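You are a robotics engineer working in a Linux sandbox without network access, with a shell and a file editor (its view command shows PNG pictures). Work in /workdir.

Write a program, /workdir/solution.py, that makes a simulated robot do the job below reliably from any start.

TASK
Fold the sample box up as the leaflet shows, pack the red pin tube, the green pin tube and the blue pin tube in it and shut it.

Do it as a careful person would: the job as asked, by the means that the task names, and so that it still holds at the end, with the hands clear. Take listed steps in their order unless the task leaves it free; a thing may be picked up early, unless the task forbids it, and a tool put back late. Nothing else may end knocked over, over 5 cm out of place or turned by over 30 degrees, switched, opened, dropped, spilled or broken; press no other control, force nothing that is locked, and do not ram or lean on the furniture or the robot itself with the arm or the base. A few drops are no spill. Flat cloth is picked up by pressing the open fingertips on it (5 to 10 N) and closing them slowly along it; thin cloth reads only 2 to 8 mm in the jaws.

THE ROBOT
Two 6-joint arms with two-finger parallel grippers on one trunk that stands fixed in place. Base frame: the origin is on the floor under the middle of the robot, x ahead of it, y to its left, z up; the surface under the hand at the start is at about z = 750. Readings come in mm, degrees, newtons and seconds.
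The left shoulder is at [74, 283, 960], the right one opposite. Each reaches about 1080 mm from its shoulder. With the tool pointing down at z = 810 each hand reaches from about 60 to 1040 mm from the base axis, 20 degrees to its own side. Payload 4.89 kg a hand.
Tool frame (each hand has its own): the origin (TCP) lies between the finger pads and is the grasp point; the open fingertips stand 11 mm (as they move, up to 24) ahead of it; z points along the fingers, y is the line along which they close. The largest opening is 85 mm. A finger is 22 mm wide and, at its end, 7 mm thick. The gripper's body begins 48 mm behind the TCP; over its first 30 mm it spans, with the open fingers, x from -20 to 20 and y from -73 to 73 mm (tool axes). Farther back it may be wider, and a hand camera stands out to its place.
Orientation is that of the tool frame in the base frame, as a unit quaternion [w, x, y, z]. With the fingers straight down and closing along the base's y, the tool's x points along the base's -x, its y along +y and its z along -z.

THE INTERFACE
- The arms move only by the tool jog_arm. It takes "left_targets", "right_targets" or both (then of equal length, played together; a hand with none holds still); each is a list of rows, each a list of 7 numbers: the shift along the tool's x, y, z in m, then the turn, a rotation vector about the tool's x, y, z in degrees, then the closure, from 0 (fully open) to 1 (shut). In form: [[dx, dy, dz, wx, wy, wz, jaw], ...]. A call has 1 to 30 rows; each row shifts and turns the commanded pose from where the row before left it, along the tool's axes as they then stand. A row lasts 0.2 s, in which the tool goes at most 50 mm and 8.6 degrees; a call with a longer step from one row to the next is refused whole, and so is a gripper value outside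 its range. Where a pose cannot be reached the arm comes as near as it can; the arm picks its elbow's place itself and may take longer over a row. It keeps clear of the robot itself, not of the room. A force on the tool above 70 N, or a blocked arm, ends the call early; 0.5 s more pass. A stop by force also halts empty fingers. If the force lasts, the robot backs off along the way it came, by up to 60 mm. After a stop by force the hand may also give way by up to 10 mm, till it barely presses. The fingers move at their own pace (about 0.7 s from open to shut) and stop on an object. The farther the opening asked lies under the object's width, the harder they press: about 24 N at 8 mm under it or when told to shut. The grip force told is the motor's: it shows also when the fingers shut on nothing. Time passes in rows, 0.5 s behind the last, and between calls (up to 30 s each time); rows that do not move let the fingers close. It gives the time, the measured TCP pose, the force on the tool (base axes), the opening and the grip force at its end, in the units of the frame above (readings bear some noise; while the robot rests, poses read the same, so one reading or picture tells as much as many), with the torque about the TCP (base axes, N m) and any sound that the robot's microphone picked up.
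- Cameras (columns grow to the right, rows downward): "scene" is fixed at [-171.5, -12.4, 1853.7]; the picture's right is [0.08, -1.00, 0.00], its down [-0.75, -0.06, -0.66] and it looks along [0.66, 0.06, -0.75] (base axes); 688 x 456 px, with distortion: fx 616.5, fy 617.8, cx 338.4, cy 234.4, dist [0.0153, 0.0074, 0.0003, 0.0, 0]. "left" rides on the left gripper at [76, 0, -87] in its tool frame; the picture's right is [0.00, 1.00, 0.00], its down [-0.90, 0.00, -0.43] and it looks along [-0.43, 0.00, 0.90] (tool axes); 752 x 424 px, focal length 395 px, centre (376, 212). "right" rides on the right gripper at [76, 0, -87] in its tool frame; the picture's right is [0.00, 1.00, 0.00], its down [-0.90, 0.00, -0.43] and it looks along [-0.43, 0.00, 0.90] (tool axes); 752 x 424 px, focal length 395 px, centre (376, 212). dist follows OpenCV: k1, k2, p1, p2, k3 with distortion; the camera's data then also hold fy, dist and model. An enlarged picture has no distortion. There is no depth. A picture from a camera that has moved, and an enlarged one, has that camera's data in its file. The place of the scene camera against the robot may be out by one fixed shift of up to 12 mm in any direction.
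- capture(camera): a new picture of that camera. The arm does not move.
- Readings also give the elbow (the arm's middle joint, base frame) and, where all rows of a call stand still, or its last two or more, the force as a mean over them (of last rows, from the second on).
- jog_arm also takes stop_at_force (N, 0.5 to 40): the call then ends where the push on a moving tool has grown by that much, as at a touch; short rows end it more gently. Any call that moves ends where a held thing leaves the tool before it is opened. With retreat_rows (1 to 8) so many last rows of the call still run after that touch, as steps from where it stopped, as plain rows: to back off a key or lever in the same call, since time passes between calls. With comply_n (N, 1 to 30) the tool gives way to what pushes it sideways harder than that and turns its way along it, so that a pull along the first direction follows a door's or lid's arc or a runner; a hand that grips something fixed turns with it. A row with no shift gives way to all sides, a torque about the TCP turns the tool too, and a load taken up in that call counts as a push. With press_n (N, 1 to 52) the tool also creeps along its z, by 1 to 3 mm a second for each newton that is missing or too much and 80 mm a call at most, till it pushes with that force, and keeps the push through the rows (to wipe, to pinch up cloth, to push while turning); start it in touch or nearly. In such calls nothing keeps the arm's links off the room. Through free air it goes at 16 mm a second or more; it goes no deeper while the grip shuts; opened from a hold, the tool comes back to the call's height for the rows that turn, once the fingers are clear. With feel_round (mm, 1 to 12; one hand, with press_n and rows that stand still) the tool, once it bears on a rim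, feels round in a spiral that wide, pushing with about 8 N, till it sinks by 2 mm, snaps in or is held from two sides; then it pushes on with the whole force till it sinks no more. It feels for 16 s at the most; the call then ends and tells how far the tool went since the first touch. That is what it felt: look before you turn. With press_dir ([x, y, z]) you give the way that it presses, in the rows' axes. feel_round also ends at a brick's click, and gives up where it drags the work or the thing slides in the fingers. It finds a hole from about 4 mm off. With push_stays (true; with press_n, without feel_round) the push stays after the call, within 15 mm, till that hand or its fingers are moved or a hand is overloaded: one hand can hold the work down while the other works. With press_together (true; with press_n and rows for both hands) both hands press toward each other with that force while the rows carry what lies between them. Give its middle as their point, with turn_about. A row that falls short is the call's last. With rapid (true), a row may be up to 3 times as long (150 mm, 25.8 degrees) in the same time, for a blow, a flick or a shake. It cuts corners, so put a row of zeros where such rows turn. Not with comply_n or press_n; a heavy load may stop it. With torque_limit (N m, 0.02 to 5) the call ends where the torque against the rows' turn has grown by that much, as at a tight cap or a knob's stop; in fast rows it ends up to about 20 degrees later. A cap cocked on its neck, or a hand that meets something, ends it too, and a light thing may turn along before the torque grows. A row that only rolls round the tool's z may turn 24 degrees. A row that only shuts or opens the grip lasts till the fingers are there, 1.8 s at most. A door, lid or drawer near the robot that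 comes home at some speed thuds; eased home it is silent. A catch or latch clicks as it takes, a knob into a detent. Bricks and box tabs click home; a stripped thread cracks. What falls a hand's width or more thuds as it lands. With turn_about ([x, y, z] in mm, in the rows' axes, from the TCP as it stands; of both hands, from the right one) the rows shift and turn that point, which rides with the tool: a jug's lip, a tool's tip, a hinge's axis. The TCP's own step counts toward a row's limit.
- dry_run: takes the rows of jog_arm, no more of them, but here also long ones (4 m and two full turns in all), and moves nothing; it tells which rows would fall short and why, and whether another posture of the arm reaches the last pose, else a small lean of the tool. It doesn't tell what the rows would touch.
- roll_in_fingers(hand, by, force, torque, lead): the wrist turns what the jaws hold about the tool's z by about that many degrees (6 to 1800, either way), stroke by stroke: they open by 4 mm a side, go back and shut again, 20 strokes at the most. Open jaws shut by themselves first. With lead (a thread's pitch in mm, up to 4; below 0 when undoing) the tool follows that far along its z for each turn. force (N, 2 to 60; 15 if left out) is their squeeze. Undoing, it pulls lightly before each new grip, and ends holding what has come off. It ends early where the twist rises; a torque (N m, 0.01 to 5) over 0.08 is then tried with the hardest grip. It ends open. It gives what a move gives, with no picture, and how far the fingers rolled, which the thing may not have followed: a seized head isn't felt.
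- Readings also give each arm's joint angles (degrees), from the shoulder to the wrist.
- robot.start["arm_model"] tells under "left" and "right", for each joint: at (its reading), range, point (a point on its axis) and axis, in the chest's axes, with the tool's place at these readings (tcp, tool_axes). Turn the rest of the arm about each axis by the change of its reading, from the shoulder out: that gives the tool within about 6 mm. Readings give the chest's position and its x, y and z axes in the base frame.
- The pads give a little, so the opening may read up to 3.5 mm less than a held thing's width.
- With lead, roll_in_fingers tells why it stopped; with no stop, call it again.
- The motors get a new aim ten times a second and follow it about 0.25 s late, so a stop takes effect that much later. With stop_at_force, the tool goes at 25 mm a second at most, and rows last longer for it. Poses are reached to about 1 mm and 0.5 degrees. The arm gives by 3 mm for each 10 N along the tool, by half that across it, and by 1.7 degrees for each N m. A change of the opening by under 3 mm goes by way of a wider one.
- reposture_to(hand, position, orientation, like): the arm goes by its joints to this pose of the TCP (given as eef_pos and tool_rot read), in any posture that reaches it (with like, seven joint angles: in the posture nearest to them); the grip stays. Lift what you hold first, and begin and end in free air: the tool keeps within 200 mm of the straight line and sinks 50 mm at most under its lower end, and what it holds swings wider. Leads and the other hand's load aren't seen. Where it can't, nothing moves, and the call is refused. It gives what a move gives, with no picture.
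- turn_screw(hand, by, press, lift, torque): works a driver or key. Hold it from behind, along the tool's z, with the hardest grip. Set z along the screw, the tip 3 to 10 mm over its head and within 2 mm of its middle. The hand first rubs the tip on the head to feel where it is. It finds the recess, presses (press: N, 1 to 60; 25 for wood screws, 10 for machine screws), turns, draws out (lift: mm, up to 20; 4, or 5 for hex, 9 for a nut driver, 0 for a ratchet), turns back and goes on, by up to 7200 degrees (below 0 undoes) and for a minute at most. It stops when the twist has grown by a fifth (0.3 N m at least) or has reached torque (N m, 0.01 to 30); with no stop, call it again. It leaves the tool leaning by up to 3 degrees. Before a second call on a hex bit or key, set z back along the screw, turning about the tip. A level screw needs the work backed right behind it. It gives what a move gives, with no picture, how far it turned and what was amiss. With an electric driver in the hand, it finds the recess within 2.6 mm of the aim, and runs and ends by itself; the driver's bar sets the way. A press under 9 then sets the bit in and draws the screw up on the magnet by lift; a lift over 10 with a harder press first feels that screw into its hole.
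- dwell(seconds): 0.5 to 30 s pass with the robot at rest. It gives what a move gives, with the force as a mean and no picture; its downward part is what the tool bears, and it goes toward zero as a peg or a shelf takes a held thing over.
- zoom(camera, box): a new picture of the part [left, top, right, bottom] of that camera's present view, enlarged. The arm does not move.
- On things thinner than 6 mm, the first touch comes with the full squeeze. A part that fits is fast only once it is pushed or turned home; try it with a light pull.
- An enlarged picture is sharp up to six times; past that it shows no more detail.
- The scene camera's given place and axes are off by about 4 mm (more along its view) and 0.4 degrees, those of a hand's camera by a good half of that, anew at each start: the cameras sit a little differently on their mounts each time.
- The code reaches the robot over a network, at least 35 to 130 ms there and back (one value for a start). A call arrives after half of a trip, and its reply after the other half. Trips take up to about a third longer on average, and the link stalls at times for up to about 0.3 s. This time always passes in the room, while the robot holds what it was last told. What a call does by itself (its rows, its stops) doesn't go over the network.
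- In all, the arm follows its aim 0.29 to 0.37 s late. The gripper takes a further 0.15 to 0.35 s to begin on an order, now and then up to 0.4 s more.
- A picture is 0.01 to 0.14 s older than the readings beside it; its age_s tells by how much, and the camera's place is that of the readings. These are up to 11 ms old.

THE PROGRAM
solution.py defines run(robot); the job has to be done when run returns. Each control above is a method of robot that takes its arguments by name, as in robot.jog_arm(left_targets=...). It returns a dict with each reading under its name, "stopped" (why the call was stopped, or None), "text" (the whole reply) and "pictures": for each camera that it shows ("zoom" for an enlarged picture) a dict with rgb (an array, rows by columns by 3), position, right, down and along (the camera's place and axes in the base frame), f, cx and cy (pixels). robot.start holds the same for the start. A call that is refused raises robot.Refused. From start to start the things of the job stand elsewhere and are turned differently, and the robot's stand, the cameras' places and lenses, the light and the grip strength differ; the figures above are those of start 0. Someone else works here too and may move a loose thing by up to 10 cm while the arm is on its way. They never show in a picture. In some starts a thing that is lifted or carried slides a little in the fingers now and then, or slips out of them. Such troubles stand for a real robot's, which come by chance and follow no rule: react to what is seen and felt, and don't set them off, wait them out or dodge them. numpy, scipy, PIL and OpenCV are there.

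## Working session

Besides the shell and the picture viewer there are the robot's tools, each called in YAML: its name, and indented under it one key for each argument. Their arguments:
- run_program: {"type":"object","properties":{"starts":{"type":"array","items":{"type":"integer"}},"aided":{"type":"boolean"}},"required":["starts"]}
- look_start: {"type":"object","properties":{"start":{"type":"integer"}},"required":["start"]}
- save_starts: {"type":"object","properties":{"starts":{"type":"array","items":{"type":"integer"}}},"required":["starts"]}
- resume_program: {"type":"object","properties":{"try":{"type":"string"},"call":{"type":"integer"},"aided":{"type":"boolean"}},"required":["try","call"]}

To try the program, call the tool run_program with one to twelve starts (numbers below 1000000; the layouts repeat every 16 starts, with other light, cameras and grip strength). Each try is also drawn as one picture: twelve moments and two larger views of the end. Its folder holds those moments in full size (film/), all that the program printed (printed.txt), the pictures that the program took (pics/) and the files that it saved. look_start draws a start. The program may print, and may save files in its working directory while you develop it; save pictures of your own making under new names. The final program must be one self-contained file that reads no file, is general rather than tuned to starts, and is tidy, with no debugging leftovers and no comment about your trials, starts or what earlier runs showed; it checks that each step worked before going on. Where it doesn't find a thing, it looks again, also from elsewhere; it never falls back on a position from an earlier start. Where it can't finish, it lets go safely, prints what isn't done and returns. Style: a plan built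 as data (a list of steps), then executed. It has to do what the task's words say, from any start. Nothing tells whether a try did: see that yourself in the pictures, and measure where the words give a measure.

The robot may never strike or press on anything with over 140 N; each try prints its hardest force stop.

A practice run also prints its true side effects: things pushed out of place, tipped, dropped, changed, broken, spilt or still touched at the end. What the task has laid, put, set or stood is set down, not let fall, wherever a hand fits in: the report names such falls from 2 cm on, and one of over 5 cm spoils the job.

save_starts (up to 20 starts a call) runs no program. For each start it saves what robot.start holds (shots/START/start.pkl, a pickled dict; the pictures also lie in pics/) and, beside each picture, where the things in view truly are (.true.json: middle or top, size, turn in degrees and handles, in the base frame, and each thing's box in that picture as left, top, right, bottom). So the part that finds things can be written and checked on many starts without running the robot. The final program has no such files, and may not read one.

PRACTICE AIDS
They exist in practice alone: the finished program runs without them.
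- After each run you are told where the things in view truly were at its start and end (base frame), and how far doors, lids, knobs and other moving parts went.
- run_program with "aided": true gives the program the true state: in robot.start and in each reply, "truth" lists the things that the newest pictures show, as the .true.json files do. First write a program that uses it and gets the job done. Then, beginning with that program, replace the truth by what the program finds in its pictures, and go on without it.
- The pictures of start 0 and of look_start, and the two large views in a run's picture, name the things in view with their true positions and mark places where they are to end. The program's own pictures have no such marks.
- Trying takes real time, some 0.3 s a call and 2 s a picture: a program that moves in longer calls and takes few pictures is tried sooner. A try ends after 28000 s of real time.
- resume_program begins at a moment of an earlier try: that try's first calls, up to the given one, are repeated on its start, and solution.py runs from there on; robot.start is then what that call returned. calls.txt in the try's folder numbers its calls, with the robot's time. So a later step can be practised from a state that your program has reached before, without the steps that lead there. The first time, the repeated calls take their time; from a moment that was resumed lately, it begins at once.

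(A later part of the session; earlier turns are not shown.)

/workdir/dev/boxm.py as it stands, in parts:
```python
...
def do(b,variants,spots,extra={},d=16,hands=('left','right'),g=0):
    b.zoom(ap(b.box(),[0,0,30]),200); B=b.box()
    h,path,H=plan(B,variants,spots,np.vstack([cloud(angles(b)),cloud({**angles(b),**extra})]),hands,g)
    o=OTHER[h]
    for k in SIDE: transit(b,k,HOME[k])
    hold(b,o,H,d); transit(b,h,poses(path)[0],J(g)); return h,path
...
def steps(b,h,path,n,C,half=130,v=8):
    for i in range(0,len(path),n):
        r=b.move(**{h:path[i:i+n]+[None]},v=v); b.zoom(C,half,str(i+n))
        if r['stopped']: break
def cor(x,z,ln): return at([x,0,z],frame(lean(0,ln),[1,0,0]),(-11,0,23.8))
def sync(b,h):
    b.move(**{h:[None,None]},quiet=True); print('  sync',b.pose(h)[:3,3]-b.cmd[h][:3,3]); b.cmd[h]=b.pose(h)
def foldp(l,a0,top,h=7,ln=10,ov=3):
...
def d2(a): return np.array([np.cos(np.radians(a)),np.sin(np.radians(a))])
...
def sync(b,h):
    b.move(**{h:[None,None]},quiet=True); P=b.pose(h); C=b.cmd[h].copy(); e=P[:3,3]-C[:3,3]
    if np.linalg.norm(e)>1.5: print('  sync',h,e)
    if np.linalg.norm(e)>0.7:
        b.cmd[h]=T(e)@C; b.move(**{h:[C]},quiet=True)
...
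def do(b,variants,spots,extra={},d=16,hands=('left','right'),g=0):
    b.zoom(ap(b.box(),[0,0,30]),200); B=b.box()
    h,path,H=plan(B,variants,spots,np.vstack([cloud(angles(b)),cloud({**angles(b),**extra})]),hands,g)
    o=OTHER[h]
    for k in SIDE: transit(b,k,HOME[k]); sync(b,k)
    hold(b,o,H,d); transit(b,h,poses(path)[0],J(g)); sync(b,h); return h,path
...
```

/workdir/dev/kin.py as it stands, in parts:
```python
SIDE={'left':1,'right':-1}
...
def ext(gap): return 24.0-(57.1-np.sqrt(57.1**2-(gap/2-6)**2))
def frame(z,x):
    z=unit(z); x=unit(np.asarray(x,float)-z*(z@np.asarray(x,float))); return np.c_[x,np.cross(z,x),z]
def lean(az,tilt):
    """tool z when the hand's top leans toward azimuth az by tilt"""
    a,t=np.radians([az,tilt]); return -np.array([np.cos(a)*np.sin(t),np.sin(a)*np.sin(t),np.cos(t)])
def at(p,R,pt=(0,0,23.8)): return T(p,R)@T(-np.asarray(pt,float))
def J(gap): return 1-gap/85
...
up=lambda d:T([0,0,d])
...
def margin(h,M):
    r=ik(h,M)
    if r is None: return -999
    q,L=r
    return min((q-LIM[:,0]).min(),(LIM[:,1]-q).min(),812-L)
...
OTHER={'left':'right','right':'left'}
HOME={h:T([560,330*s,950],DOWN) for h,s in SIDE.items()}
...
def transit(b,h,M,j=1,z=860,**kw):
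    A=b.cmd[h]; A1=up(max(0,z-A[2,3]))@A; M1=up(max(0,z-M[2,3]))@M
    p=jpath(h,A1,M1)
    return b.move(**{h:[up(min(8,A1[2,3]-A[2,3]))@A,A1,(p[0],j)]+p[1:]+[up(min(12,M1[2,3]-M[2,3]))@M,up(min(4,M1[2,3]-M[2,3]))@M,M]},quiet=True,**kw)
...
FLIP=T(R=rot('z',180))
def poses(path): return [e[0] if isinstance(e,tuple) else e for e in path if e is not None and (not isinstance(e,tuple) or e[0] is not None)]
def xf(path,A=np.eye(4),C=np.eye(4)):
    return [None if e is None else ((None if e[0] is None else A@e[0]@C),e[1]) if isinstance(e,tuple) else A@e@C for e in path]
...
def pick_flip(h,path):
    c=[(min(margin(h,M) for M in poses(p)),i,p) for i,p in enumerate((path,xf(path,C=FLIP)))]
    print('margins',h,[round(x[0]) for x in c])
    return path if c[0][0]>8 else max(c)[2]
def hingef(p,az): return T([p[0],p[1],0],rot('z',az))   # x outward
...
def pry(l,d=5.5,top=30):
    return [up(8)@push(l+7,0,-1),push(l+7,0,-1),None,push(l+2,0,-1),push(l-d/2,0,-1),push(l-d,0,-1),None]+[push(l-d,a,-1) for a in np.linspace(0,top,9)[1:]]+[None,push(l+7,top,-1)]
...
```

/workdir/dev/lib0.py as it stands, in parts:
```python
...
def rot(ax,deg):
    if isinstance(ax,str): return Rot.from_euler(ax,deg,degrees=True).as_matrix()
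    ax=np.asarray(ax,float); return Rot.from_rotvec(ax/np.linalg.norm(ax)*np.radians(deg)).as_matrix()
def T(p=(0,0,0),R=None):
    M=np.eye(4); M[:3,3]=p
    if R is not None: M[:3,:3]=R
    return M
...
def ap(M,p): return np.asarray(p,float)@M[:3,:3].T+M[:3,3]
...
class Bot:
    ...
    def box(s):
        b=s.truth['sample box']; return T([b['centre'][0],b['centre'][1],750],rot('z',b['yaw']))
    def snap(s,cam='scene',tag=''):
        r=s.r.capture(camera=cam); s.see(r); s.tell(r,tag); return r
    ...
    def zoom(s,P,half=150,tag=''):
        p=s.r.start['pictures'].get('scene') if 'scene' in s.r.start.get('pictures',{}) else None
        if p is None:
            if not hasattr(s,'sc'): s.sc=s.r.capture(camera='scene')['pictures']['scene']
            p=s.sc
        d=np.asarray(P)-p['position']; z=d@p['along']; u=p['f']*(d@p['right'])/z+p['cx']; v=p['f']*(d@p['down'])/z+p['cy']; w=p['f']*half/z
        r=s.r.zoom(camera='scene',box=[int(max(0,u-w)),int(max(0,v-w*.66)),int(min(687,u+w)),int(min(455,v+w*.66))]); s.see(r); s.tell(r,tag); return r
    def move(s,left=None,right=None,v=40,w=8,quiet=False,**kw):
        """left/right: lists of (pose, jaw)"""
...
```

```bash
cd /workdir && dev/s zoom [-1] | sed -E 's/(FW|IW|LFE|RFE|WT|LS|RS) [0-9]+,? //g'
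```

```text
 | LBE 88, LLW 84, LF 102, | [([625.0, -11.0, 752.0], -38.0, 0)]
 | LBE 88, LLW 84, LF 102, | [([625.0, -11.0, 752.0], -38.0, 0)]
 | LBE 88, LLW 84, LF 102, | [([625.0, -11.0, 752.0], -38.0, 0)]
plan left (0, 0, (30, 150, 3), 300, 15, 28, 52, 39)
  sync right [-1.34 -1.96  0.35]
  t=763.2 right pos [740.7  83.4 776.1] err [0.56 0.74 6.95] 0.2deg F [-5.1, -0.5, 11.6] gap 0.0 23.5 
  sync left [1.11 1.5  0.51]
  t=772.2 left pos [653.6 161.6 778.5] err [-2.   -0.19  2.65] 0.3deg F [0.7, 0.1, 5.0] gap 0.2 22.4 
  t=779.5 left pos [639.7 171.9 793.8] err [-2.19 -0.6  -2.13] 0.2deg F [-0.5, 0.9, 0.8] gap 0.2 22.1 
 | LBE 88, LLW 109, LF 102, RBE 86, RLW 101, | [([626.0, -11.0, 752.0], -38.0, 0)]
  sync right [1.3 1.6 0.4]
  t=803.1 right pos [ 641.2 -201.3  839.3] err [ 0.2 -3.3  0.5] 0.2deg F [0.0, 0.2, -1.1] gap 19.9 31.4 
  t=813.5 right pos [645.6  14.5 843.2] err [-0.72 -0.5   1.4 ] 0.3deg F [0.4, 0.1, -0.4] gap 26.6 0.1 
  t=823.5 right pos [ 546.1 -148.1  840.7] err [2.1 1.9 1.9] 0.1deg F [0.1, 0.2, -1.6] gap 19.9 31.9 
  t=833.4 right pos [627.6  -7.6 841. ] err [ 0.37  1.82 -0.8 ] 0.2deg F [-0.1, 0.1, 0.5] gap 26.3 0.0 
  t=844.6 right pos [420.6  27.6 837.2] err [ 0.6  1.6 -1.6] 0.3deg F [0.4, 0.4, -0.7] gap 20.0 31.8 
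  t=856.7 right pos [608.3 -33.7 842.2] err [0.15 0.15 0.4 ] 0.2deg F [-0.7, 1.0, 0.4] gap 26.5 0.0 
 | LBE 88, LLW 100, LF 102, | [([626.0, -12.0, 751.0], -38.0, 0)]
 | LBE 88, LLW 100, LF 102, | [([626.0, -12.0, 751.0], -38.0, 0)]
plan left (0, 0, (-50, -54, 41), 0, 15, 65, 57, 102)
  sync left [-1.8 -1.7 -0.6]
  sync right [-3.8 -1.8 -1.8]
  sync right [2.22 1.74 2.45]
  t=878.3 right pos [560.4 -26.8 813.5] err [ 2.22  0.74 14.35] 0.4deg F [-6.8, -1.8, 33.4] gap 0.0 21.3 
  sync left [-1.5   0.05 -0.99]
  t=888.2 left pos [754.9 152.2 775.1] err [4.73 5.27 1.11] 0.9deg F [13.3, 14.1, 0.4] gap 0.2 22.3 
7 | LBE 88, LLW 100, LF 112, RLW 101, | [([626.0, -12.0, 751.0], -38.0, 0)]
  t=890.0 left pos [752.8 149.7 799.9] err [3.73 4.18 2.53] 0.6deg F [10.6, 8.8, 2.9] gap 0.2 21.7 
2 | LBE 88, LLW 100, L 9, LF 112, RLW 101, | [([626.0, -12.0, 751.0], -38.0, 0)]
  t=891.9 left pos [749.1 144.7 821.6] err [3.61 3.76 1.52] 0.3deg F [4.4, 5.4, 0.8] gap 0.2 22.1 
4 | LBE 88, LLW 100, L 12, LF 110, RLW 101, | [([626.0, -12.0, 751.0], -38.0, 0)]
  t=893.7 left pos [742.1 136.1 842.8] err [2.56 2.78 1.36] 0.3deg F [4.9, 4.9, 2.1] gap 0.2 21.9 
6 | LBE 88, LLW 100, L 22, LF 103, RLW 101, | [([626.0, -12.0, 751.0], -38.0, 0)]
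  t=895.5 left pos [733.9 124.9 861.8] err [2.51 2.01 1.01] 0.2deg F [0.4, 2.4, 0.4] gap 0.2 22.0 
8 | LBE 88, LLW 100, L 31, LF 102, RLW 101, | [([626.0, -12.0, 751.0], -38.0, 0)]
  t=897.2 left pos [740.1 132.6 872.3] err [1.64 0.65 1.86] 0.2deg F [-0.3, -0.8, -0.1] gap 0.2 26.0 
10 | LBE 88, LLW 100, L 8, LF 102, RLW 101, | [([626.0, -12.0, 751.0], -38.0, 0)]
 | LBE 88, LLW 100, L 8, LF 102, | [([627.0, -12.0, 751.0], -38.0, 0)]
/workdir/runs/027_start9
400 909.8 s zoom
```

View /workdir/dev/v.png

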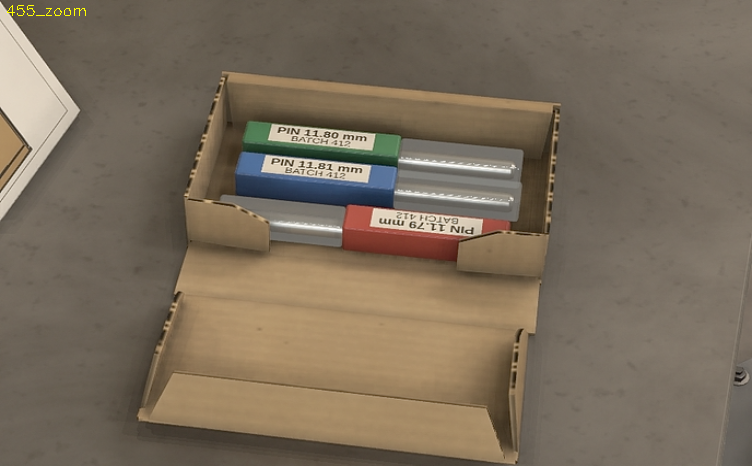

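```bash
cd /workdir && cat >> dev/boxm.py <<'EOF'
def lidp(bw,l,ln,h=11,ov=1):
    a=bw+l; u=d2(90-ln); p=np.array([0,1.5])+38*d2(bw)+1.5*d2(a-90)+(104*d2(a)-h*u if a<90-ln else (104-h)*d2(a))-[ov,0]
    p[1]=max(p[1],22*u[0]+.5); return cor(*p,ln)
EOF
cat > dev/e13.py <<'EOF'
def main(robot):
    b=Bot(robot); b.zoom([680,60,780],230)
    B=b.box(); C=ap(b.box(),[0,30,40])
    p1=[lidp(0,8,10,ov=-10),lidp(0,8,10,ov=0),lidp(0,9,10,ov=3),lidp(3,14,14,ov=3),lidp(8,22,18,ov=3)]+[lidp(bw,30,20,ov=2) for bw in np.arange(14,88,6)]
    p2=[lidp(90,l,np.interp(l,[30,50],[20,10])) for l in (30,35,40,45,50)]
    p3=[lidp(90,l,np.interp(l,[50,80],[10,0])) for l in (55,60,65,70,75,80,85,90,92,95)]
    h,p=do(b,[xf(p1+p2,hingef((0,56.6),90))],[(x,-54,41) for x in (-50,0,50)],d=10)
    steps(b,h,p,5,C,200,v=15)
    transit(b,OTHER[h],HOME[OTHER[h]]); b.zoom(C,150)
    p3=xf(p3,b.box()@hingef((0,56.6),90))
    if p3[0][:3,0]@p[-1][:3,0]<0: p3=xf(p3,C=FLIP)
    steps(b,h,p3,2,C,150,v=6)
    b.move(**{h:[up(10)@p3[-3],None]},v=4); b.zoom(C,150)
    transit(b,h,HOME[h]); b.zoom(C,150); robot.dwell(seconds=20); b.zoom(C,150)
EOF
dev/mk e13
```

```text
(no output)
```

resume_program:
  try: "027_start9"
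  call: 400
  aided: true

```text
start 9: the program ran to its end; ended at 991 s after 45 calls; force stops 0; side effects: green pin tube was let fall 2 cm into its place; picture: runs/028_start9/film.png
truly, at the start (base frame, mm): sample box middle [759.0, 125.0, 751.0], turned -41.0 degrees; red pin tube middle [641.0, -198.0, 760.0], turned 42.0 degrees; sample box inside top [760.0, 126.0, 753.0], turned -41.0 degrees; green pin tube middle [420.0, 26.0, 760.0], turned -129.0 degrees; blue pin tube middle [544.0, -150.0, 760.0], turned -153.0 degrees; sample box left front ear middle [622.0, 141.0, 751.0], turned to 0.0 degrees (shut 90.0, open 0.0); sample box left side middle [671.0, 200.0, 751.0], turned to 0.0 degrees (shut 90.0, open 0.0); sample box left back ear middle [720.0, 257.0, 751.0], turned to 0.0 degrees (shut 90.0, open 0.0); sample box wall top middle [696.0, 50.0, 751.0], turned to -0.0 degrees (shut 90.0, open 0.0); sample box inner wall middle [681.0, 33.0, 751.0], turned to 0.0 degrees (shut 90.0, open 0.0); sample box front wall middle [710.0, 67.0, 751.0], turned to -0.0 degrees (shut 90.0, open 0.0); sample box left lid wing middle [776.0, 306.0, 751.0], turned to 0.0 degrees (shut 90.0, open 0.0); sample box back wall middle [809.0, 182.0, 751.0], turned to -0.0 degrees (shut 90.0, open 0.0); sample box lid middle [854.0, 236.0, 751.0], turned to -0.0 degrees (shut 90.0, open 0.0); sample box right front ear middle [797.0, -9.0, 751.0], turned to 0.0 degrees (shut 90.0, open 0.0); sample box right side middle [847.0, 50.0, 751.0], turned to 0.0 degrees (shut 90.0, open 0.0)
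truly, at the end (base frame, mm): sample box middle [626.0, -13.0, 751.0], turned -38.0 degrees; red pin tube middle [652.0, 16.0, 763.0], turned -38.0 degrees; green pin tube middle [610.0, -33.0, 763.0], turned 142.0 degrees; blue pin tube middle [627.0, -10.0, 763.0], turned 142.0 degrees; sample box left lid wing middle [590.0, 86.0, 831.0], turned to 100.3 degrees (shut 90.0, open 0.0); sample box left back ear middle [601.0, 76.0, 770.0], turned to 88.3 degrees (shut 90.0, open 0.0); sample box wall top middle [593.0, -55.0, 789.0], turned to 93.1 degrees (shut 90.0, open 0.0); sample box front wall middle [591.0, -58.0, 771.0], turned to 89.2 degrees (shut 90.0, open 0.0); sample box lid flap middle [653.0, 22.0, 876.0], turned to 101.9 degrees (shut 90.0, open 0.0); sample box lid middle [669.0, 41.0, 832.0], turned to 50.5 degrees (shut 90.0, open 0.0); sample box left side middle [550.0, 47.0, 771.0], turned to 89.6 degrees (shut 90.0, open 0.0); sample box right side middle [702.0, -73.0, 771.0], turned to 89.6 degrees (shut 90.0, open 0.0); sample box back wall middle [669.0, 41.0, 767.0], turned to 52.2 degrees (shut 90.0, open 0.0); sample box right lid wing middle [731.0, -25.0, 831.0], turned to 101.1 degrees (shut 90.0, open 0.0); sample box right back ear middle [719.0, -16.0, 770.0], turned to 87.0 degrees (shut 90.0, open 0.0)
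truly, parts that move: sample box left front ear turns from 90 (shut) to 0 (open) degrees: 0 at the start, 0 to 89.9 on the way, 89.5 at the end; sample box left side turns from 90 (shut) to 0 (open) degrees: 0 at the start, 0 to 89.7 on the way, 89.6 at the end; sample box left back ear turns from 90 (shut) to 0 (open) degrees: 0 at the start, 0 to 90.1 on the way, 88.3 at the end; sample box wall top turns from 90 (shut) to 0 (open) degrees: -0 at the start, -0 to 93.3 on the way, 93.1 at the end; sample box inner wall turns from 90 (shut) to 0 (open) degrees: 0 at the start, 0 to 97.1 on the way, 85.8 at the end; sample box front wall turns from 90 (shut) to 0 (open) degrees: -0 at the start, -0 to 90.8 on the way, 89.2 at the end; sample box left lid wing turns from 90 (shut) to 0 (open) degrees: 0 at the start, 0 to 169.7 on the way, 100.3 at the end; sample box back wall turns from 90 (shut) to 0 (open) degrees: -0 at the start, -0.2 to 90.7 on the way, 52.2 at the end
```

```bash
cd /workdir && dev/s zoom [-9,-6,-3,-1] | sed -E 's/(FW|IW|LFE|RFE|WT|LS|RS) [0-9]+,? //g'
```

```text
 | LBE 88, LLW 100, L 8, LF 102, | [([626.0, -13.0, 751.0], -38.0, 0)]
 | LBE 88, LLW 100, L 8, LF 102, | [([626.0, -13.0, 751.0], -38.0, 0)]
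plan left (0, 0, (-50, -54, 41), 200, 40, 45, 52, 41)
  sync right [-0.38 -0.53 -1.59]
  t=928.5 right pos [540.4 -19.3 811. ] err [1.52 0.77 8.71] 1.1deg F [-0.1, -1.6, 18.0] gap 0.0 23.0 
  sync left [ 2.93  0.77 -0.55]
  t=938.3 left pos [745.8 141.9 817.3] err [-1.16  0.08  1.04] 0.3deg F [1.3, 1.9, -0.1] gap 0.2 21.8 
5 | BW 9, LBE 88, LLW 100, L 23, LF 102, RBE 86, RLW 101, | [([626.0, -13.0, 751.0], -38.0, 0)]
  t=940.5 left pos [708.5  95.3 878. ] err [-3.45 -1.71 -1.03] 0.5deg F [0.5, 1.4, -1.2] gap 0.2 22.4 
10 | BW 40, LBE 88, LLW 100, L 30, LF 102, RLW 101, | [([626.0, -13.0, 752.0], -38.0, 0)]
  t=942.6 left pos [670.7  46.6 898.7] err [-2.   -0.17  1.06] 0.5deg F [1.0, 0.4, -0.4] gap 0.2 21.6 
15 | BW 71, LBE 88, LLW 100, L 28, LF 102, RBE 88, RLW 101, | [([626.0, -13.0, 751.0], -38.0, 0)]
  t=944.6 left pos [638.4   3.6 887. ] err [-0.61 -0.05  1.07] 0.4deg F [0.8, 1.8, 0.8] gap 0.2 21.9 
20 | BW 91, LBE 90, LLW 100, L 34, LF 102, RBE 90, RLW 101, | [([626.0, -13.0, 751.0], -38.0, 0)]
  t=946.3 left pos [624.4 -13.5 871.9] err [-1.78 -0.73 -0.06] 0.3deg F [1.1, 1.8, 0.9] gap 0.2 21.9 
25 | BW 91, LBE 90, LLW 100, L 50, LF 102, RLW 101, | [([626.0, -13.0, 751.0], -38.0, 0)]
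 | BW 91, LBE 90, LLW 100, L 50, LF 102, RBE 90, RLW 101, | [([626.0, -13.0, 751.0], -38.0, 0)]
  t=953.4 left pos [618.4 -22.  859.1] err [-1.13 -0.72 -0.56] 0.4deg F [0.5, 0.8, 0.8] gap 0.2 21.9 
2 | BW 91, LLW 100, L 60, LF 102, RLW 101, | [([626.0, -13.0, 751.0], -38.0, 0)]
  t=955.2 left pos [613.9 -27.8 845.7] err [-0.46  0.1  -0.14] 0.4deg F [0.3, 1.2, 1.6] gap 0.2 22.0 
4 | BW 91, LLW 100, L 70, LF 102, RLW 101, | [([626.0, -13.0, 751.0], -38.0, 0)]
  t=957.0 left pos [610.4 -34.2 831.2] err [-0.38 -1.72  0.27] 0.3deg F [0.9, 1.2, 0.4] gap 0.2 21.6 
6 | BW 91, LLW 100, L 79, LF 102, RLW 101, | [([626.0, -13.0, 751.0], -38.0, 0)]
  t=958.9 left pos [610.1 -35.5 815.4] err [ 0.35 -1.7   0.6 ] 0.3deg F [-0.5, -0.1, 0.9] gap 0.2 21.8 
8 | BW 91, LLW 100, L 89, LF 102, RLW 101, | [([626.0, -13.0, 751.0], -38.0, 0)]
  t=960.3 left pos [609.3 -35.2 809.2] err [-0.58 -1.57  2.51] 0.5deg F [-1.2, 1.5, 6.6] gap 0.2 21.8 
10 | BW 91, LLW 100, L 94, LF 102, RLW 101, | [([626.0, -13.0, 751.0], -38.0, 0)]
  t=962.4 left pos [608.6 -34.6 825. ] err [-1.15 -0.8   0.2 ] 0.3deg F [0.4, 0.5, 0.4] gap 0.2 21.8 
 | BW 90, LLW 100, L 84, LF 102, RLW 101, | [([626.0, -13.0, 751.0], -38.0, 0)]
 | BW 52, LBE 88, LLW 100, L 50, LF 102, RLW 101, | [([626.0, -13.0, 751.0], -38.0, 0)]
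 | BW 52, LBE 88, LLW 100, L 50, LF 102, RLW 101, | [([626.0, -13.0, 751.0], -38.0, 0)]
/workdir/runs/028_start9
445 991.3 s zoom
```

View /workdir/dev/v.png

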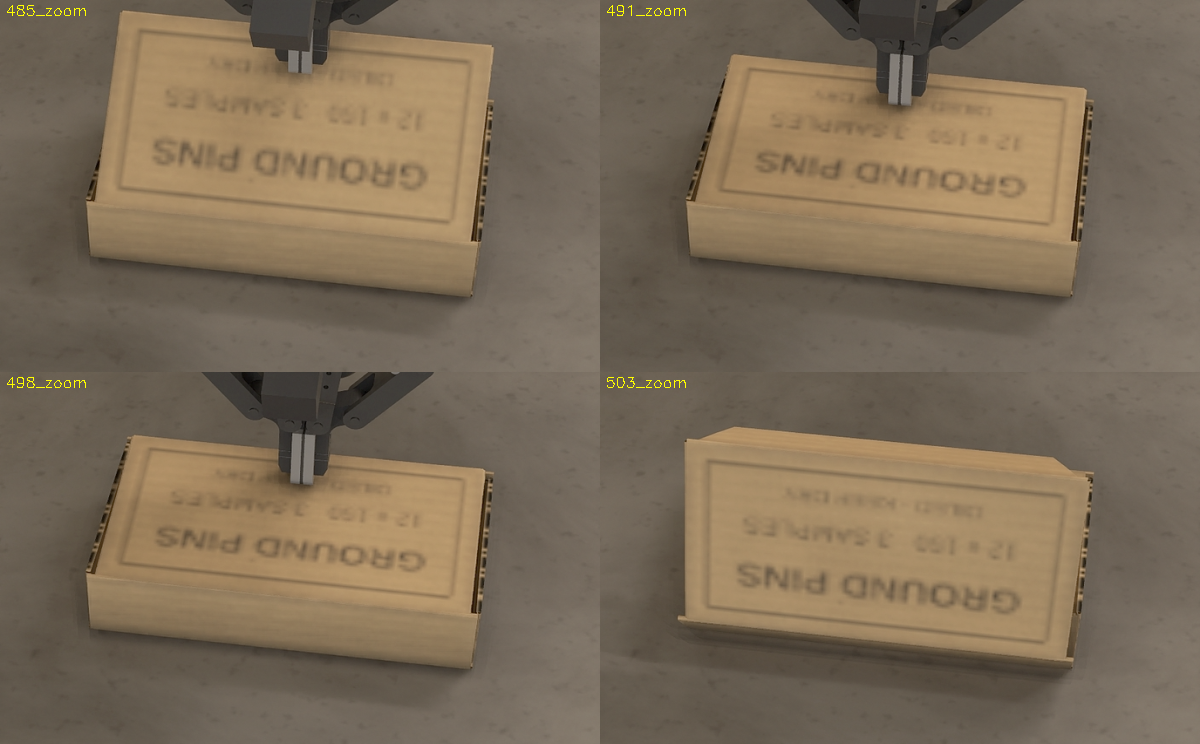

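```bash
cd /workdir && grep -E " 64[6-9]\.[0-9] s" runs/026_start9/calls.txt
cat >> dev/boxm.py <<'EOF'
def flapp(bw,l,f,ln,h=7,ov=1):
    a=bw+l+f; u=d2(90-ln); p=np.array([0,1.5])+38*d2(bw)+102.9*d2(bw+l)+1.5*d2(a-90)+(28.9*d2(a)-h*u if a<90-ln else (28.9-h)*d2(a))-[ov,0]
    return cor(*p,ln)
def lidpt(bw,l,r): return np.array([0,1.5])+38*d2(bw)+r*d2(bw+l)+1.5*d2(bw+l-90)
def flappt(bw,l,f,r): return np.array([0,1.5])+38*d2(bw)+102.9*d2(bw+l)+r*d2(bw+l+f)+1.5*d2(bw+l+f-90)
def rear(p,ln,g): return (at([p[0],0,p[1]],frame(lean(0,ln),[0,1,0]),(0,g/2,ext(g))),J(g))
def span(a,b): d=a-b; return rear(a,np.degrees(np.arctan2(-d[1],d[0])),np.hypot(*d))
def solo(b,h,path):
    p=pick_flip(h,path); transit(b,h,poses(p)[0],p[0][1] if isinstance(p[0],tuple) else 1,z=960); sync(b,h); return p
EOF
cat > dev/e12.py <<'EOF'
def main(robot):
    b=Bot(robot)
    for k in SIDE: transit(b,k,HOME[k]); sync(b,k)
    b.snap(); b.zoom([680,60,780],230)
    B=b.box(); C=ap(b.box(),[0,60,30])
    p2=foldp(29.7,82,180,h=6); p3=p2[:1:-2]
    h,p=do(b,[xf(p2+p3,hingef((-92,155),180))],[(30,150,3)],d=8)
    b.move(**{h:p[:len(p2)]},v=8); robot.dwell(seconds=2); b.move(**{h:p[len(p2):]},v=8); b.zoom(C,200)
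    for k in SIDE: transit(b,k,HOME[k])
    B=b.box(); h='right'
    for n,y in (('red',34),('blue',6),('green',-21)):
        t=b.truth[n+' pin tube']; A=T(t['centre'],rot('z',t['yaw'])); G=at([0,0,1],frame([0,0,-1],[1,0,0]))
        G0=max((A@G,A@G@FLIP),key=lambda M:margin(h,M)); G1=max((B@T([0,y,13])@G,B@T([0,y,13])@G@FLIP),key=lambda M:margin(h,M))
        transit(b,h,up(25)@G0,J(45)); sync(b,h); b.move(right=[G0,None,(None,1),None,None,up(60)@G0,None,None,None])
        transit(b,h,up(45)@G1,1); sync(b,h); b.move(right=[up(10)@G1,G1,None],v=12); b.move(right=[(None,J(24)),None,None,up(60)@G1],v=12)
    transit(b,h,HOME[h]); b.zoom(C,200)
    p1=xf(pry(28.9,7,55),T([140.9,0,0])); p2=xf(foldp(28.9,18,88),T([140.9,0,0]))
    p3=[flapp(2,8,80,10),flapp(6,16,70,10)]+[flapp(bw,28,np.interp(bw,[10,30],[60,50]),10) for bw in np.arange(10,88,6)]+[flapp(90,l,50,10) for l in (30,36,42,48)]
    h,p=do(b,[xf(p1+p2+p3,hingef((0,56.6),90))],[(x,-54,41) for x in (0,)],d=16)
    i=0
    for n in (len(p1),len(p2),5,5,5,4):
        b.move(**{h:p[i:i+n]+[None]},v=8 if i<30 else 16); b.zoom(C,200); i+=n
    robot.dwell(seconds=4); b.move(**{h:p[:-11:-1]+[up(30)@p[-11]]})
    for k in SIDE: transit(b,k,HOME[k],z=960)
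    b.zoom(C,200)
EOF
dev/mk e12
```

```text
293 647.4 s jog_arm
294 647.4 s zoom
295 647.5 s zoom
```

```bash
cd /workdir; ls; ls dev; cat dev/lib0.py dev/kin.py
```

```text
dev
pics
runs
shots
solution.py
start0
boxm.py
cam.py
e1.py
e10.py
e11.py
e12.py
e13.py
e2.py
e3.py
e4.py
e5.py
e6.py
e7.py
e8.py
e9.py
kin.py
lib0.py
mk
s
sc0.png
sc1.png
sc2.png
sc3.png
show.py
tr.py
v.png
w.png
import numpy as np, cv2, pickle
from scipy.spatial.transform import Rotation as Rot
np.set_printoptions(precision=2, suppress=True, linewidth=200)
def rot(ax,deg):
    if isinstance(ax,str): return Rot.from_euler(ax,deg,degrees=True).as_matrix()
    ax=np.asarray(ax,float); return Rot.from_rotvec(ax/np.linalg.norm(ax)*np.radians(deg)).as_matrix()
def T(p=(0,0,0),R=None):
    M=np.eye(4); M[:3,3]=p
    if R is not None: M[:3,:3]=R
    return M
inv=np.linalg.inv
DOWN=np.diag([-1.,1,-1])
def unit(v): v=np.asarray(v,float); return v/np.linalg.norm(v)
def ap(M,p): return np.asarray(p,float)@M[:3,:3].T+M[:3,3]
def about(p,ax,deg):
    R=rot(ax,deg); p=np.asarray(p,float); return T(p-R@p,R)
class Bot:
    def __init__(s,robot):
        s.r=robot; s.last=robot.start if 'left_eef_pos' in robot.start else robot.dwell(seconds=0.5); s.cmd={h:s.pose(h) for h in ('left','right')}
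        s.jaw={h:float(np.clip(1-s.last[h+'_finger_gap']/85,0,1)) for h in s.cmd}
        s.truth={}; s.showq=False
        s.see(robot.start)
    def see(s,r):
        for t in r.get('truth') or []: s.truth[t['name'].replace('sample box ','')]=dict(t,at=r.get('time'))
    def pose(s,h):
        return T(s.last[h+'_eef_pos'],Rot.from_quat(s.last[h+'_tool_rot'],scalar_first=True).as_matrix())
    def box(s):
        b=s.truth['sample box']; return T([b['centre'][0],b['centre'][1],750],rot('z',b['yaw']))
    def snap(s,cam='scene',tag=''):
        r=s.r.capture(camera=cam); s.see(r); s.tell(r,tag); return r
    def tell(s,r,tag):
        print(tag,'|',', '.join(f"{''.join(w[0] for w in t['name'][11:].split()).upper()} {t['now']:.0f}" for t in sorted(r.get('truth') or [],key=lambda t:t['name']) if 'now' in t and abs(t['now'])>1.5),'|',[(t['centre'],t['yaw'],t['tilt']) for t in r.get('truth') or [] if t['name']=='sample box'])
    def zoom(s,P,half=150,tag=''):
        p=s.r.start['pictures'].get('scene') if 'scene' in s.r.start.get('pictures',{}) else None
        if p is None:
            if not hasattr(s,'sc'): s.sc=s.r.capture(camera='scene')['pictures']['scene']
            p=s.sc
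        d=np.asarray(P)-p['position']; z=d@p['along']; u=p['f']*(d@p['right'])/z+p['cx']; v=p['f']*(d@p['down'])/z+p['cy']; w=p['f']*half/z
        r=s.r.zoom(camera='scene',box=[int(max(0,u-w)),int(max(0,v-w*.66)),int(min(687,u+w)),int(min(455,v+w*.66))]); s.see(r); s.tell(r,tag); return r
    def move(s,left=None,right=None,v=40,w=8,quiet=False,**kw):
        """left/right: lists of (pose, jaw)"""
        paths={h:p for h,p in (('left',left),('right',right)) if p}
        n=max(len(p) for p in paths.values())
        cur={h:(s.cmd[h],s.jaw[h]) for h in paths}; seq={h:[] for h in paths}
        for i in range(n):
            k=1; tg={}
            for h,p in paths.items():
                e=p[min(i,len(p)-1)]
                M,j=e if isinstance(e,tuple) else (e,None)
                if M is None: M=cur[h][0]
                if j is None: j=cur[h][1]
                rv=Rot.from_matrix(cur[h][0][:3,:3].T@M[:3,:3]).as_rotvec()
                k=max(k,int(np.ceil(np.linalg.norm(M[:3,3]-cur[h][0][:3,3])/v)),int(np.ceil(np.degrees(np.linalg.norm(rv))/w)))
                tg[h]=(M,j,rv)
            for h,(M,j,rv) in tg.items():
                A,j0=cur[h]
                for m in range(1,k+1):
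                    f=m/k; seq[h].append((T(A[:3,3]*(1-f)+M[:3,3]*f,A[:3,:3]@Rot.from_rotvec(rv*f).as_matrix()),j0+(j-j0)*f))
                cur[h]=(M,j)
        N=len(next(iter(seq.values())))
        for a in range(0,N,30):
            args={}
            for h in seq:
                A=s.cmd[h]; rows=[]
                for M,j in seq[h][a:a+30]:
                    D=inv(A)@M; rows.append([*(D[:3,3]/1000).tolist(),*np.degrees(Rot.from_matrix(D[:3,:3]).as_rotvec()).tolist(),float(np.clip(j,0,1))]); A=M
                s.cmd[h]=A; s.jaw[h]=j; args[h+'_targets']=rows
            r=s.r.jog_arm(**args,**kw); s.last=r; s.see(r)
            if not quiet or r['stopped']:
                for h in seq:
                    P=s.pose(h)
                    print(f"  t={r['time']:.1f}",h,'pos',P[:3,3],'err',P[:3,3]-s.cmd[h][:3,3],'%.1fdeg'%np.degrees(Rot.from_matrix(P[:3,:3].T@s.cmd[h][:3,:3]).magnitude()),'F',r[h+'_force'],'gap',r[h+'_finger_gap'],r[h+'_finger_force'],(r['stopped'] or '')[:75])
                    if s.showq: print('     q',r[h+'_joint angles'],ik(h,P))
            extra=[l for l in r['text'].split('\n') if not l.startswith(('left_','right_','time','chest','stopped in','stops so')) and 'joints allow' not in l]
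            if extra: print('   >>',extra)
            if r['stopped'] or 'press_n' in kw or 'comply_n' in kw:
                for h in seq: s.cmd[h]=s.pose(h)
                if r['stopped']: break
        return r
SIDE={'left':1,'right':-1}
def ik(h,M):
    """joints (deg) in the start posture family, or None; also points."""
    s=SIDE[h]; z=M[:3,2]; W=M[:3,3]-242.0*z
    d=W[:2]-[60,420*s]; r=np.hypot(*d)
    if r<130: return None
    phi=np.arctan2(d[1],d[0])+s*np.arcsin(134.0/r)
    u=np.array([np.cos(phi),np.sin(phi),0]); n=np.array([-u[1],u[0],0])
    a=np.cross(z,n); na=np.linalg.norm(a)
    if na<1e-3: return None
    a/=na
    P=W-100*a; px=(P[:2]-[60,420*s])@u[:2]; pz=P[2]-960
    L=np.hypot(px,pz); c=(L*L-425.**2-392.**2)/(2*425*392)
    q4=np.arccos(np.clip(c,-1,1))
    q2=np.arctan2(px,pz)-np.arctan2(392*np.sin(q4),425+392*np.cos(q4))
    pitch=np.arctan2(-a[2],a@u)
    q5=q2+q4-pitch
    q6=np.arccos(np.clip(-s*z@n,-1,1))
    q7=np.arctan2(a@M[:3,1],-a@M[:3,0])*-s
    return np.degrees([-s*phi,q2,0,q4,q5,q6,q7]),L
def ext(gap): return 24.0-(57.1-np.sqrt(57.1**2-(gap/2-6)**2))
def frame(z,x):
    z=unit(z); x=unit(np.asarray(x,float)-z*(z@np.asarray(x,float))); return np.c_[x,np.cross(z,x),z]
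def lean(az,tilt):
    """tool z when the hand's top leans toward azimuth az by tilt"""
    a,t=np.radians([az,tilt]); return -np.array([np.cos(a)*np.sin(t),np.sin(a)*np.sin(t),np.cos(t)])
def at(p,R,pt=(0,0,23.8)): return T(p,R)@T(-np.asarray(pt,float))
def J(gap): return 1-gap/85
import sys,io
class Quiet:
    def __enter__(s): s.o=sys.stdout; sys.stdout=open('log.txt','w')
    def __exit__(s,*a): sys.stdout.close(); sys.stdout=s.o
def run(robot):
    with Quiet(): main(robot)
up=lambda d:T([0,0,d])
def fk(h,q,full=False):
    s=SIDE[h]; q=np.radians(q); phi=-s*q[0]
    u=np.array([np.cos(phi),np.sin(phi),0]); n=np.array([-u[1],u[0],0]); k=np.array([0,0,1.])
    S=np.array([60,420*s,960.]); E=S+425*(u*np.sin(q[1])+k*np.cos(q[1])); P0=E+392*(u*np.sin(q[1]+q[3])+k*np.cos(q[1]+q[3]))
    P=P0-s*134*n; p=q[1]+q[3]-q[4]; a=u*np.cos(p)-k*np.sin(p); d=np.cross(n,a)
    z=d*np.sin(q[5])-s*n*np.cos(q[5]); W=P+100*a
    b=np.cross(z,-a); t=-s*q[6]
    x=-a*np.cos(t)+b*np.sin(t)
    M=T(W+242*z,np.c_[x,np.cross(z,x),z])
    return (M,S,E,P0,P,W,n) if full else M
LIM=np.array([[-170,170],[-95,112],[-1e3,1e3],[2,164],[-66,273],[12,168],[-175,175]])
def margin(h,M):
    r=ik(h,M)
    if r is None: return -999
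    q,L=r
    return min((q-LIM[:,0]).min(),(LIM[:,1]-q).min(),812-L)
def hand_spheres(g):
    e=ext(g); S=[]
    for s in(-1,1):
        S+=[(0,s*(g/2+3),e-9,11),(0,s*(g/2+5),e-28,13),(0,s*(g/2+17),e-46,17),(0,s*(g*.3+36),e-67,18),(0,s*(52+g*.12),-62-.28*g,17),(0,s*20,-85,25)]
    S+=[(0,0,-62,25),(0,0,-120,41),(0,0,-160,41),(0,0,-200,42),(0,0,-242,48),(0,0,-270,42),(-40,0,-100,25),(82,0,-98,24),(55,0,-110,12)]
    return np.array(S,float)
def spheres(h,M,g=0):
    S=hand_spheres(g); S[:,:3]=ap(M,S[:,:3]); q=ik(h,M)[0]; _,Sh,E,P0,P,W,n=fk(h,q,True); s=SIDE[h]
    X=[(*(P+W)/2,42),(*P,48),(*(P-s*25*n),42),(*(P+P0)/2,42),(*P0,48),(*E,62),(*(E-s*138*n),65)]+[(*(E+(P0-E)*f),42) for f in np.linspace(.15,.85,6)]
    return np.vstack([S,X])
def clear(L,R,gl=0,gr=0):
    a=spheres('left',L,gl); b=spheres('right',R,gr)
    return (np.linalg.norm(a[:,None,:3]-b[None,:,:3],axis=2)-a[:,None,3]-b[None,:,3]).min()
OTHER={'left':'right','right':'left'}
HOME={h:T([560,330*s,950],DOWN) for h,s in SIDE.items()}
def jpath(h,A,Bm):
    qa,qb=ik(h,A)[0],ik(h,Bm)[0]; n=int(max(abs(qa-qb).max()/7,np.linalg.norm(A[:3,3]-Bm[:3,3])/35))+2
    out=[]
    for f in np.linspace(0,1,n)[1:-1]:
        M=fk(h,qa+(qb-qa)*f); M[:3,3]=A[:3,3]+(Bm[:3,3]-A[:3,3])*f; out.append(M)
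    return out+[Bm]
def transit(b,h,M,j=1,z=860,**kw):
    A=b.cmd[h]; A1=up(max(0,z-A[2,3]))@A; M1=up(max(0,z-M[2,3]))@M
    p=jpath(h,A1,M1)
    return b.move(**{h:[up(min(8,A1[2,3]-A[2,3]))@A,A1,(p[0],j)]+p[1:]+[up(min(12,M1[2,3]-M[2,3]))@M,up(min(4,M1[2,3]-M[2,3]))@M,M]},quiet=True,**kw)
def tipcorners(g=0):
    e=ext(g); return np.array([(x*a,y*(g/2+t),e-d) for a,t,d in((11,4.9,0),(7,12,7.5)) for x in(-1,1) for y in(-1,1)])
def rest(p,R,g=0):
    """pose with tip centre over p[:2], lowest corner at p[2]"""
    M=at(p,R,(0,0,ext(g))); return up(p[2]-ap(M,tipcorners(g))[:,2].min())@M
FLIP=T(R=rot('z',180))
def poses(path): return [e[0] if isinstance(e,tuple) else e for e in path if e is not None and (not isinstance(e,tuple) or e[0] is not None)]
def xf(path,A=np.eye(4),C=np.eye(4)):
    return [None if e is None else ((None if e[0] is None else A@e[0]@C),e[1]) if isinstance(e,tuple) else A@e@C for e in path]
def best_hold(h,B,spots,path,g=0):
    P=poses(path); P=P[::max(1,len(P)//12)]; best=None
    So=[spheres(OTHER[h],M,g) for M in P]; So=np.vstack(So)
    for p in spots:
      for az in range(0,360,15):
        for tilt in (20,35,45):
          for sg in (1,-1):
            z=lean(az,tilt); M=B@rest(p,frame(z,sg*np.cross(z,[0,0,1])))
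            if -M[:2,2]@unit([.7,-.7])>0.3: continue
            m=min(margin(h,M),margin(h,up(90)@M))
            if m<8: continue
            S=spheres(h,M); c=(np.linalg.norm(S[:,None,:3]-So[None,:,:3],axis=2)-S[:,None,3]-So[None,:,3]).min()
            sc=min(c,50)+min(m,30)*.2-tilt*.5
            if best is None or sc>best[0]: best=(sc,M,p,az,tilt,sg,round(m),round(c))
    print('hold',h,best[2:]); return best[1]
def hold(b,h,M,d=14):
    transit(b,h,up(4)@M); b.move(**{h:[up(-d)@M,None]},v=4)
def pick_flip(h,path):
    c=[(min(margin(h,M) for M in poses(p)),i,p) for i,p in enumerate((path,xf(path,C=FLIP)))]
    print('margins',h,[round(x[0]) for x in c])
    return path if c[0][0]>8 else max(c)[2]
def hingef(p,az): return T([p[0],p[1],0],rot('z',az))   # x outward
def push(r,a,ln,side=0):
    """leading fingertip edge on the underside of a flap at angle a, r from the hinge"""
    a=np.radians(a); return at([r*np.cos(a)+1.5*np.sin(a),0,1.5+r*np.sin(a)-1.5*np.cos(a)],frame(lean(0,ln),[1,0,0]),(-11,0,23.8))
def pry(l,d=5.5,top=30):
    return [up(8)@push(l+7,0,-1),push(l+7,0,-1),None,push(l+2,0,-1),push(l-d/2,0,-1),push(l-d,0,-1),None]+[push(l-d,a,-1) for a in np.linspace(0,top,9)[1:]]+[None,push(l+7,top,-1)]
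def swing(l,r,top,ln=25):
    return [push(l+7,0,-1),None,push(l,0,-1),push(l-3,0,-1)]+[push(np.interp(a,[0,30,55],[l-3,l-7,r]),a,np.interp(a,[0,30],[-1,ln])) for a in np.arange(4,top,5)]+[push(r,top,ln),None,None]
def ear(sx,sy,top,r=34):
    out=[]
    for a in list(np.arange(-12,top,12))+[top]:
        t=np.radians(a); d=np.array([-sx*np.sin(t),sy*np.cos(t),0]); n=np.array([sx*np.cos(t),sy*np.sin(t),0])
        T1=np.radians(top); R=frame([0,0,-1],[sx*np.cos(T1),sy*np.sin(T1),0])
        sup=(tipcorners()@R.T@n).max()
        out.append(at(np.array([96.5*sx,53*sy,11])+r*d+(1.5+sup)*n,R))
    return out+[None,None,T(14*n)@out[-1]]
```

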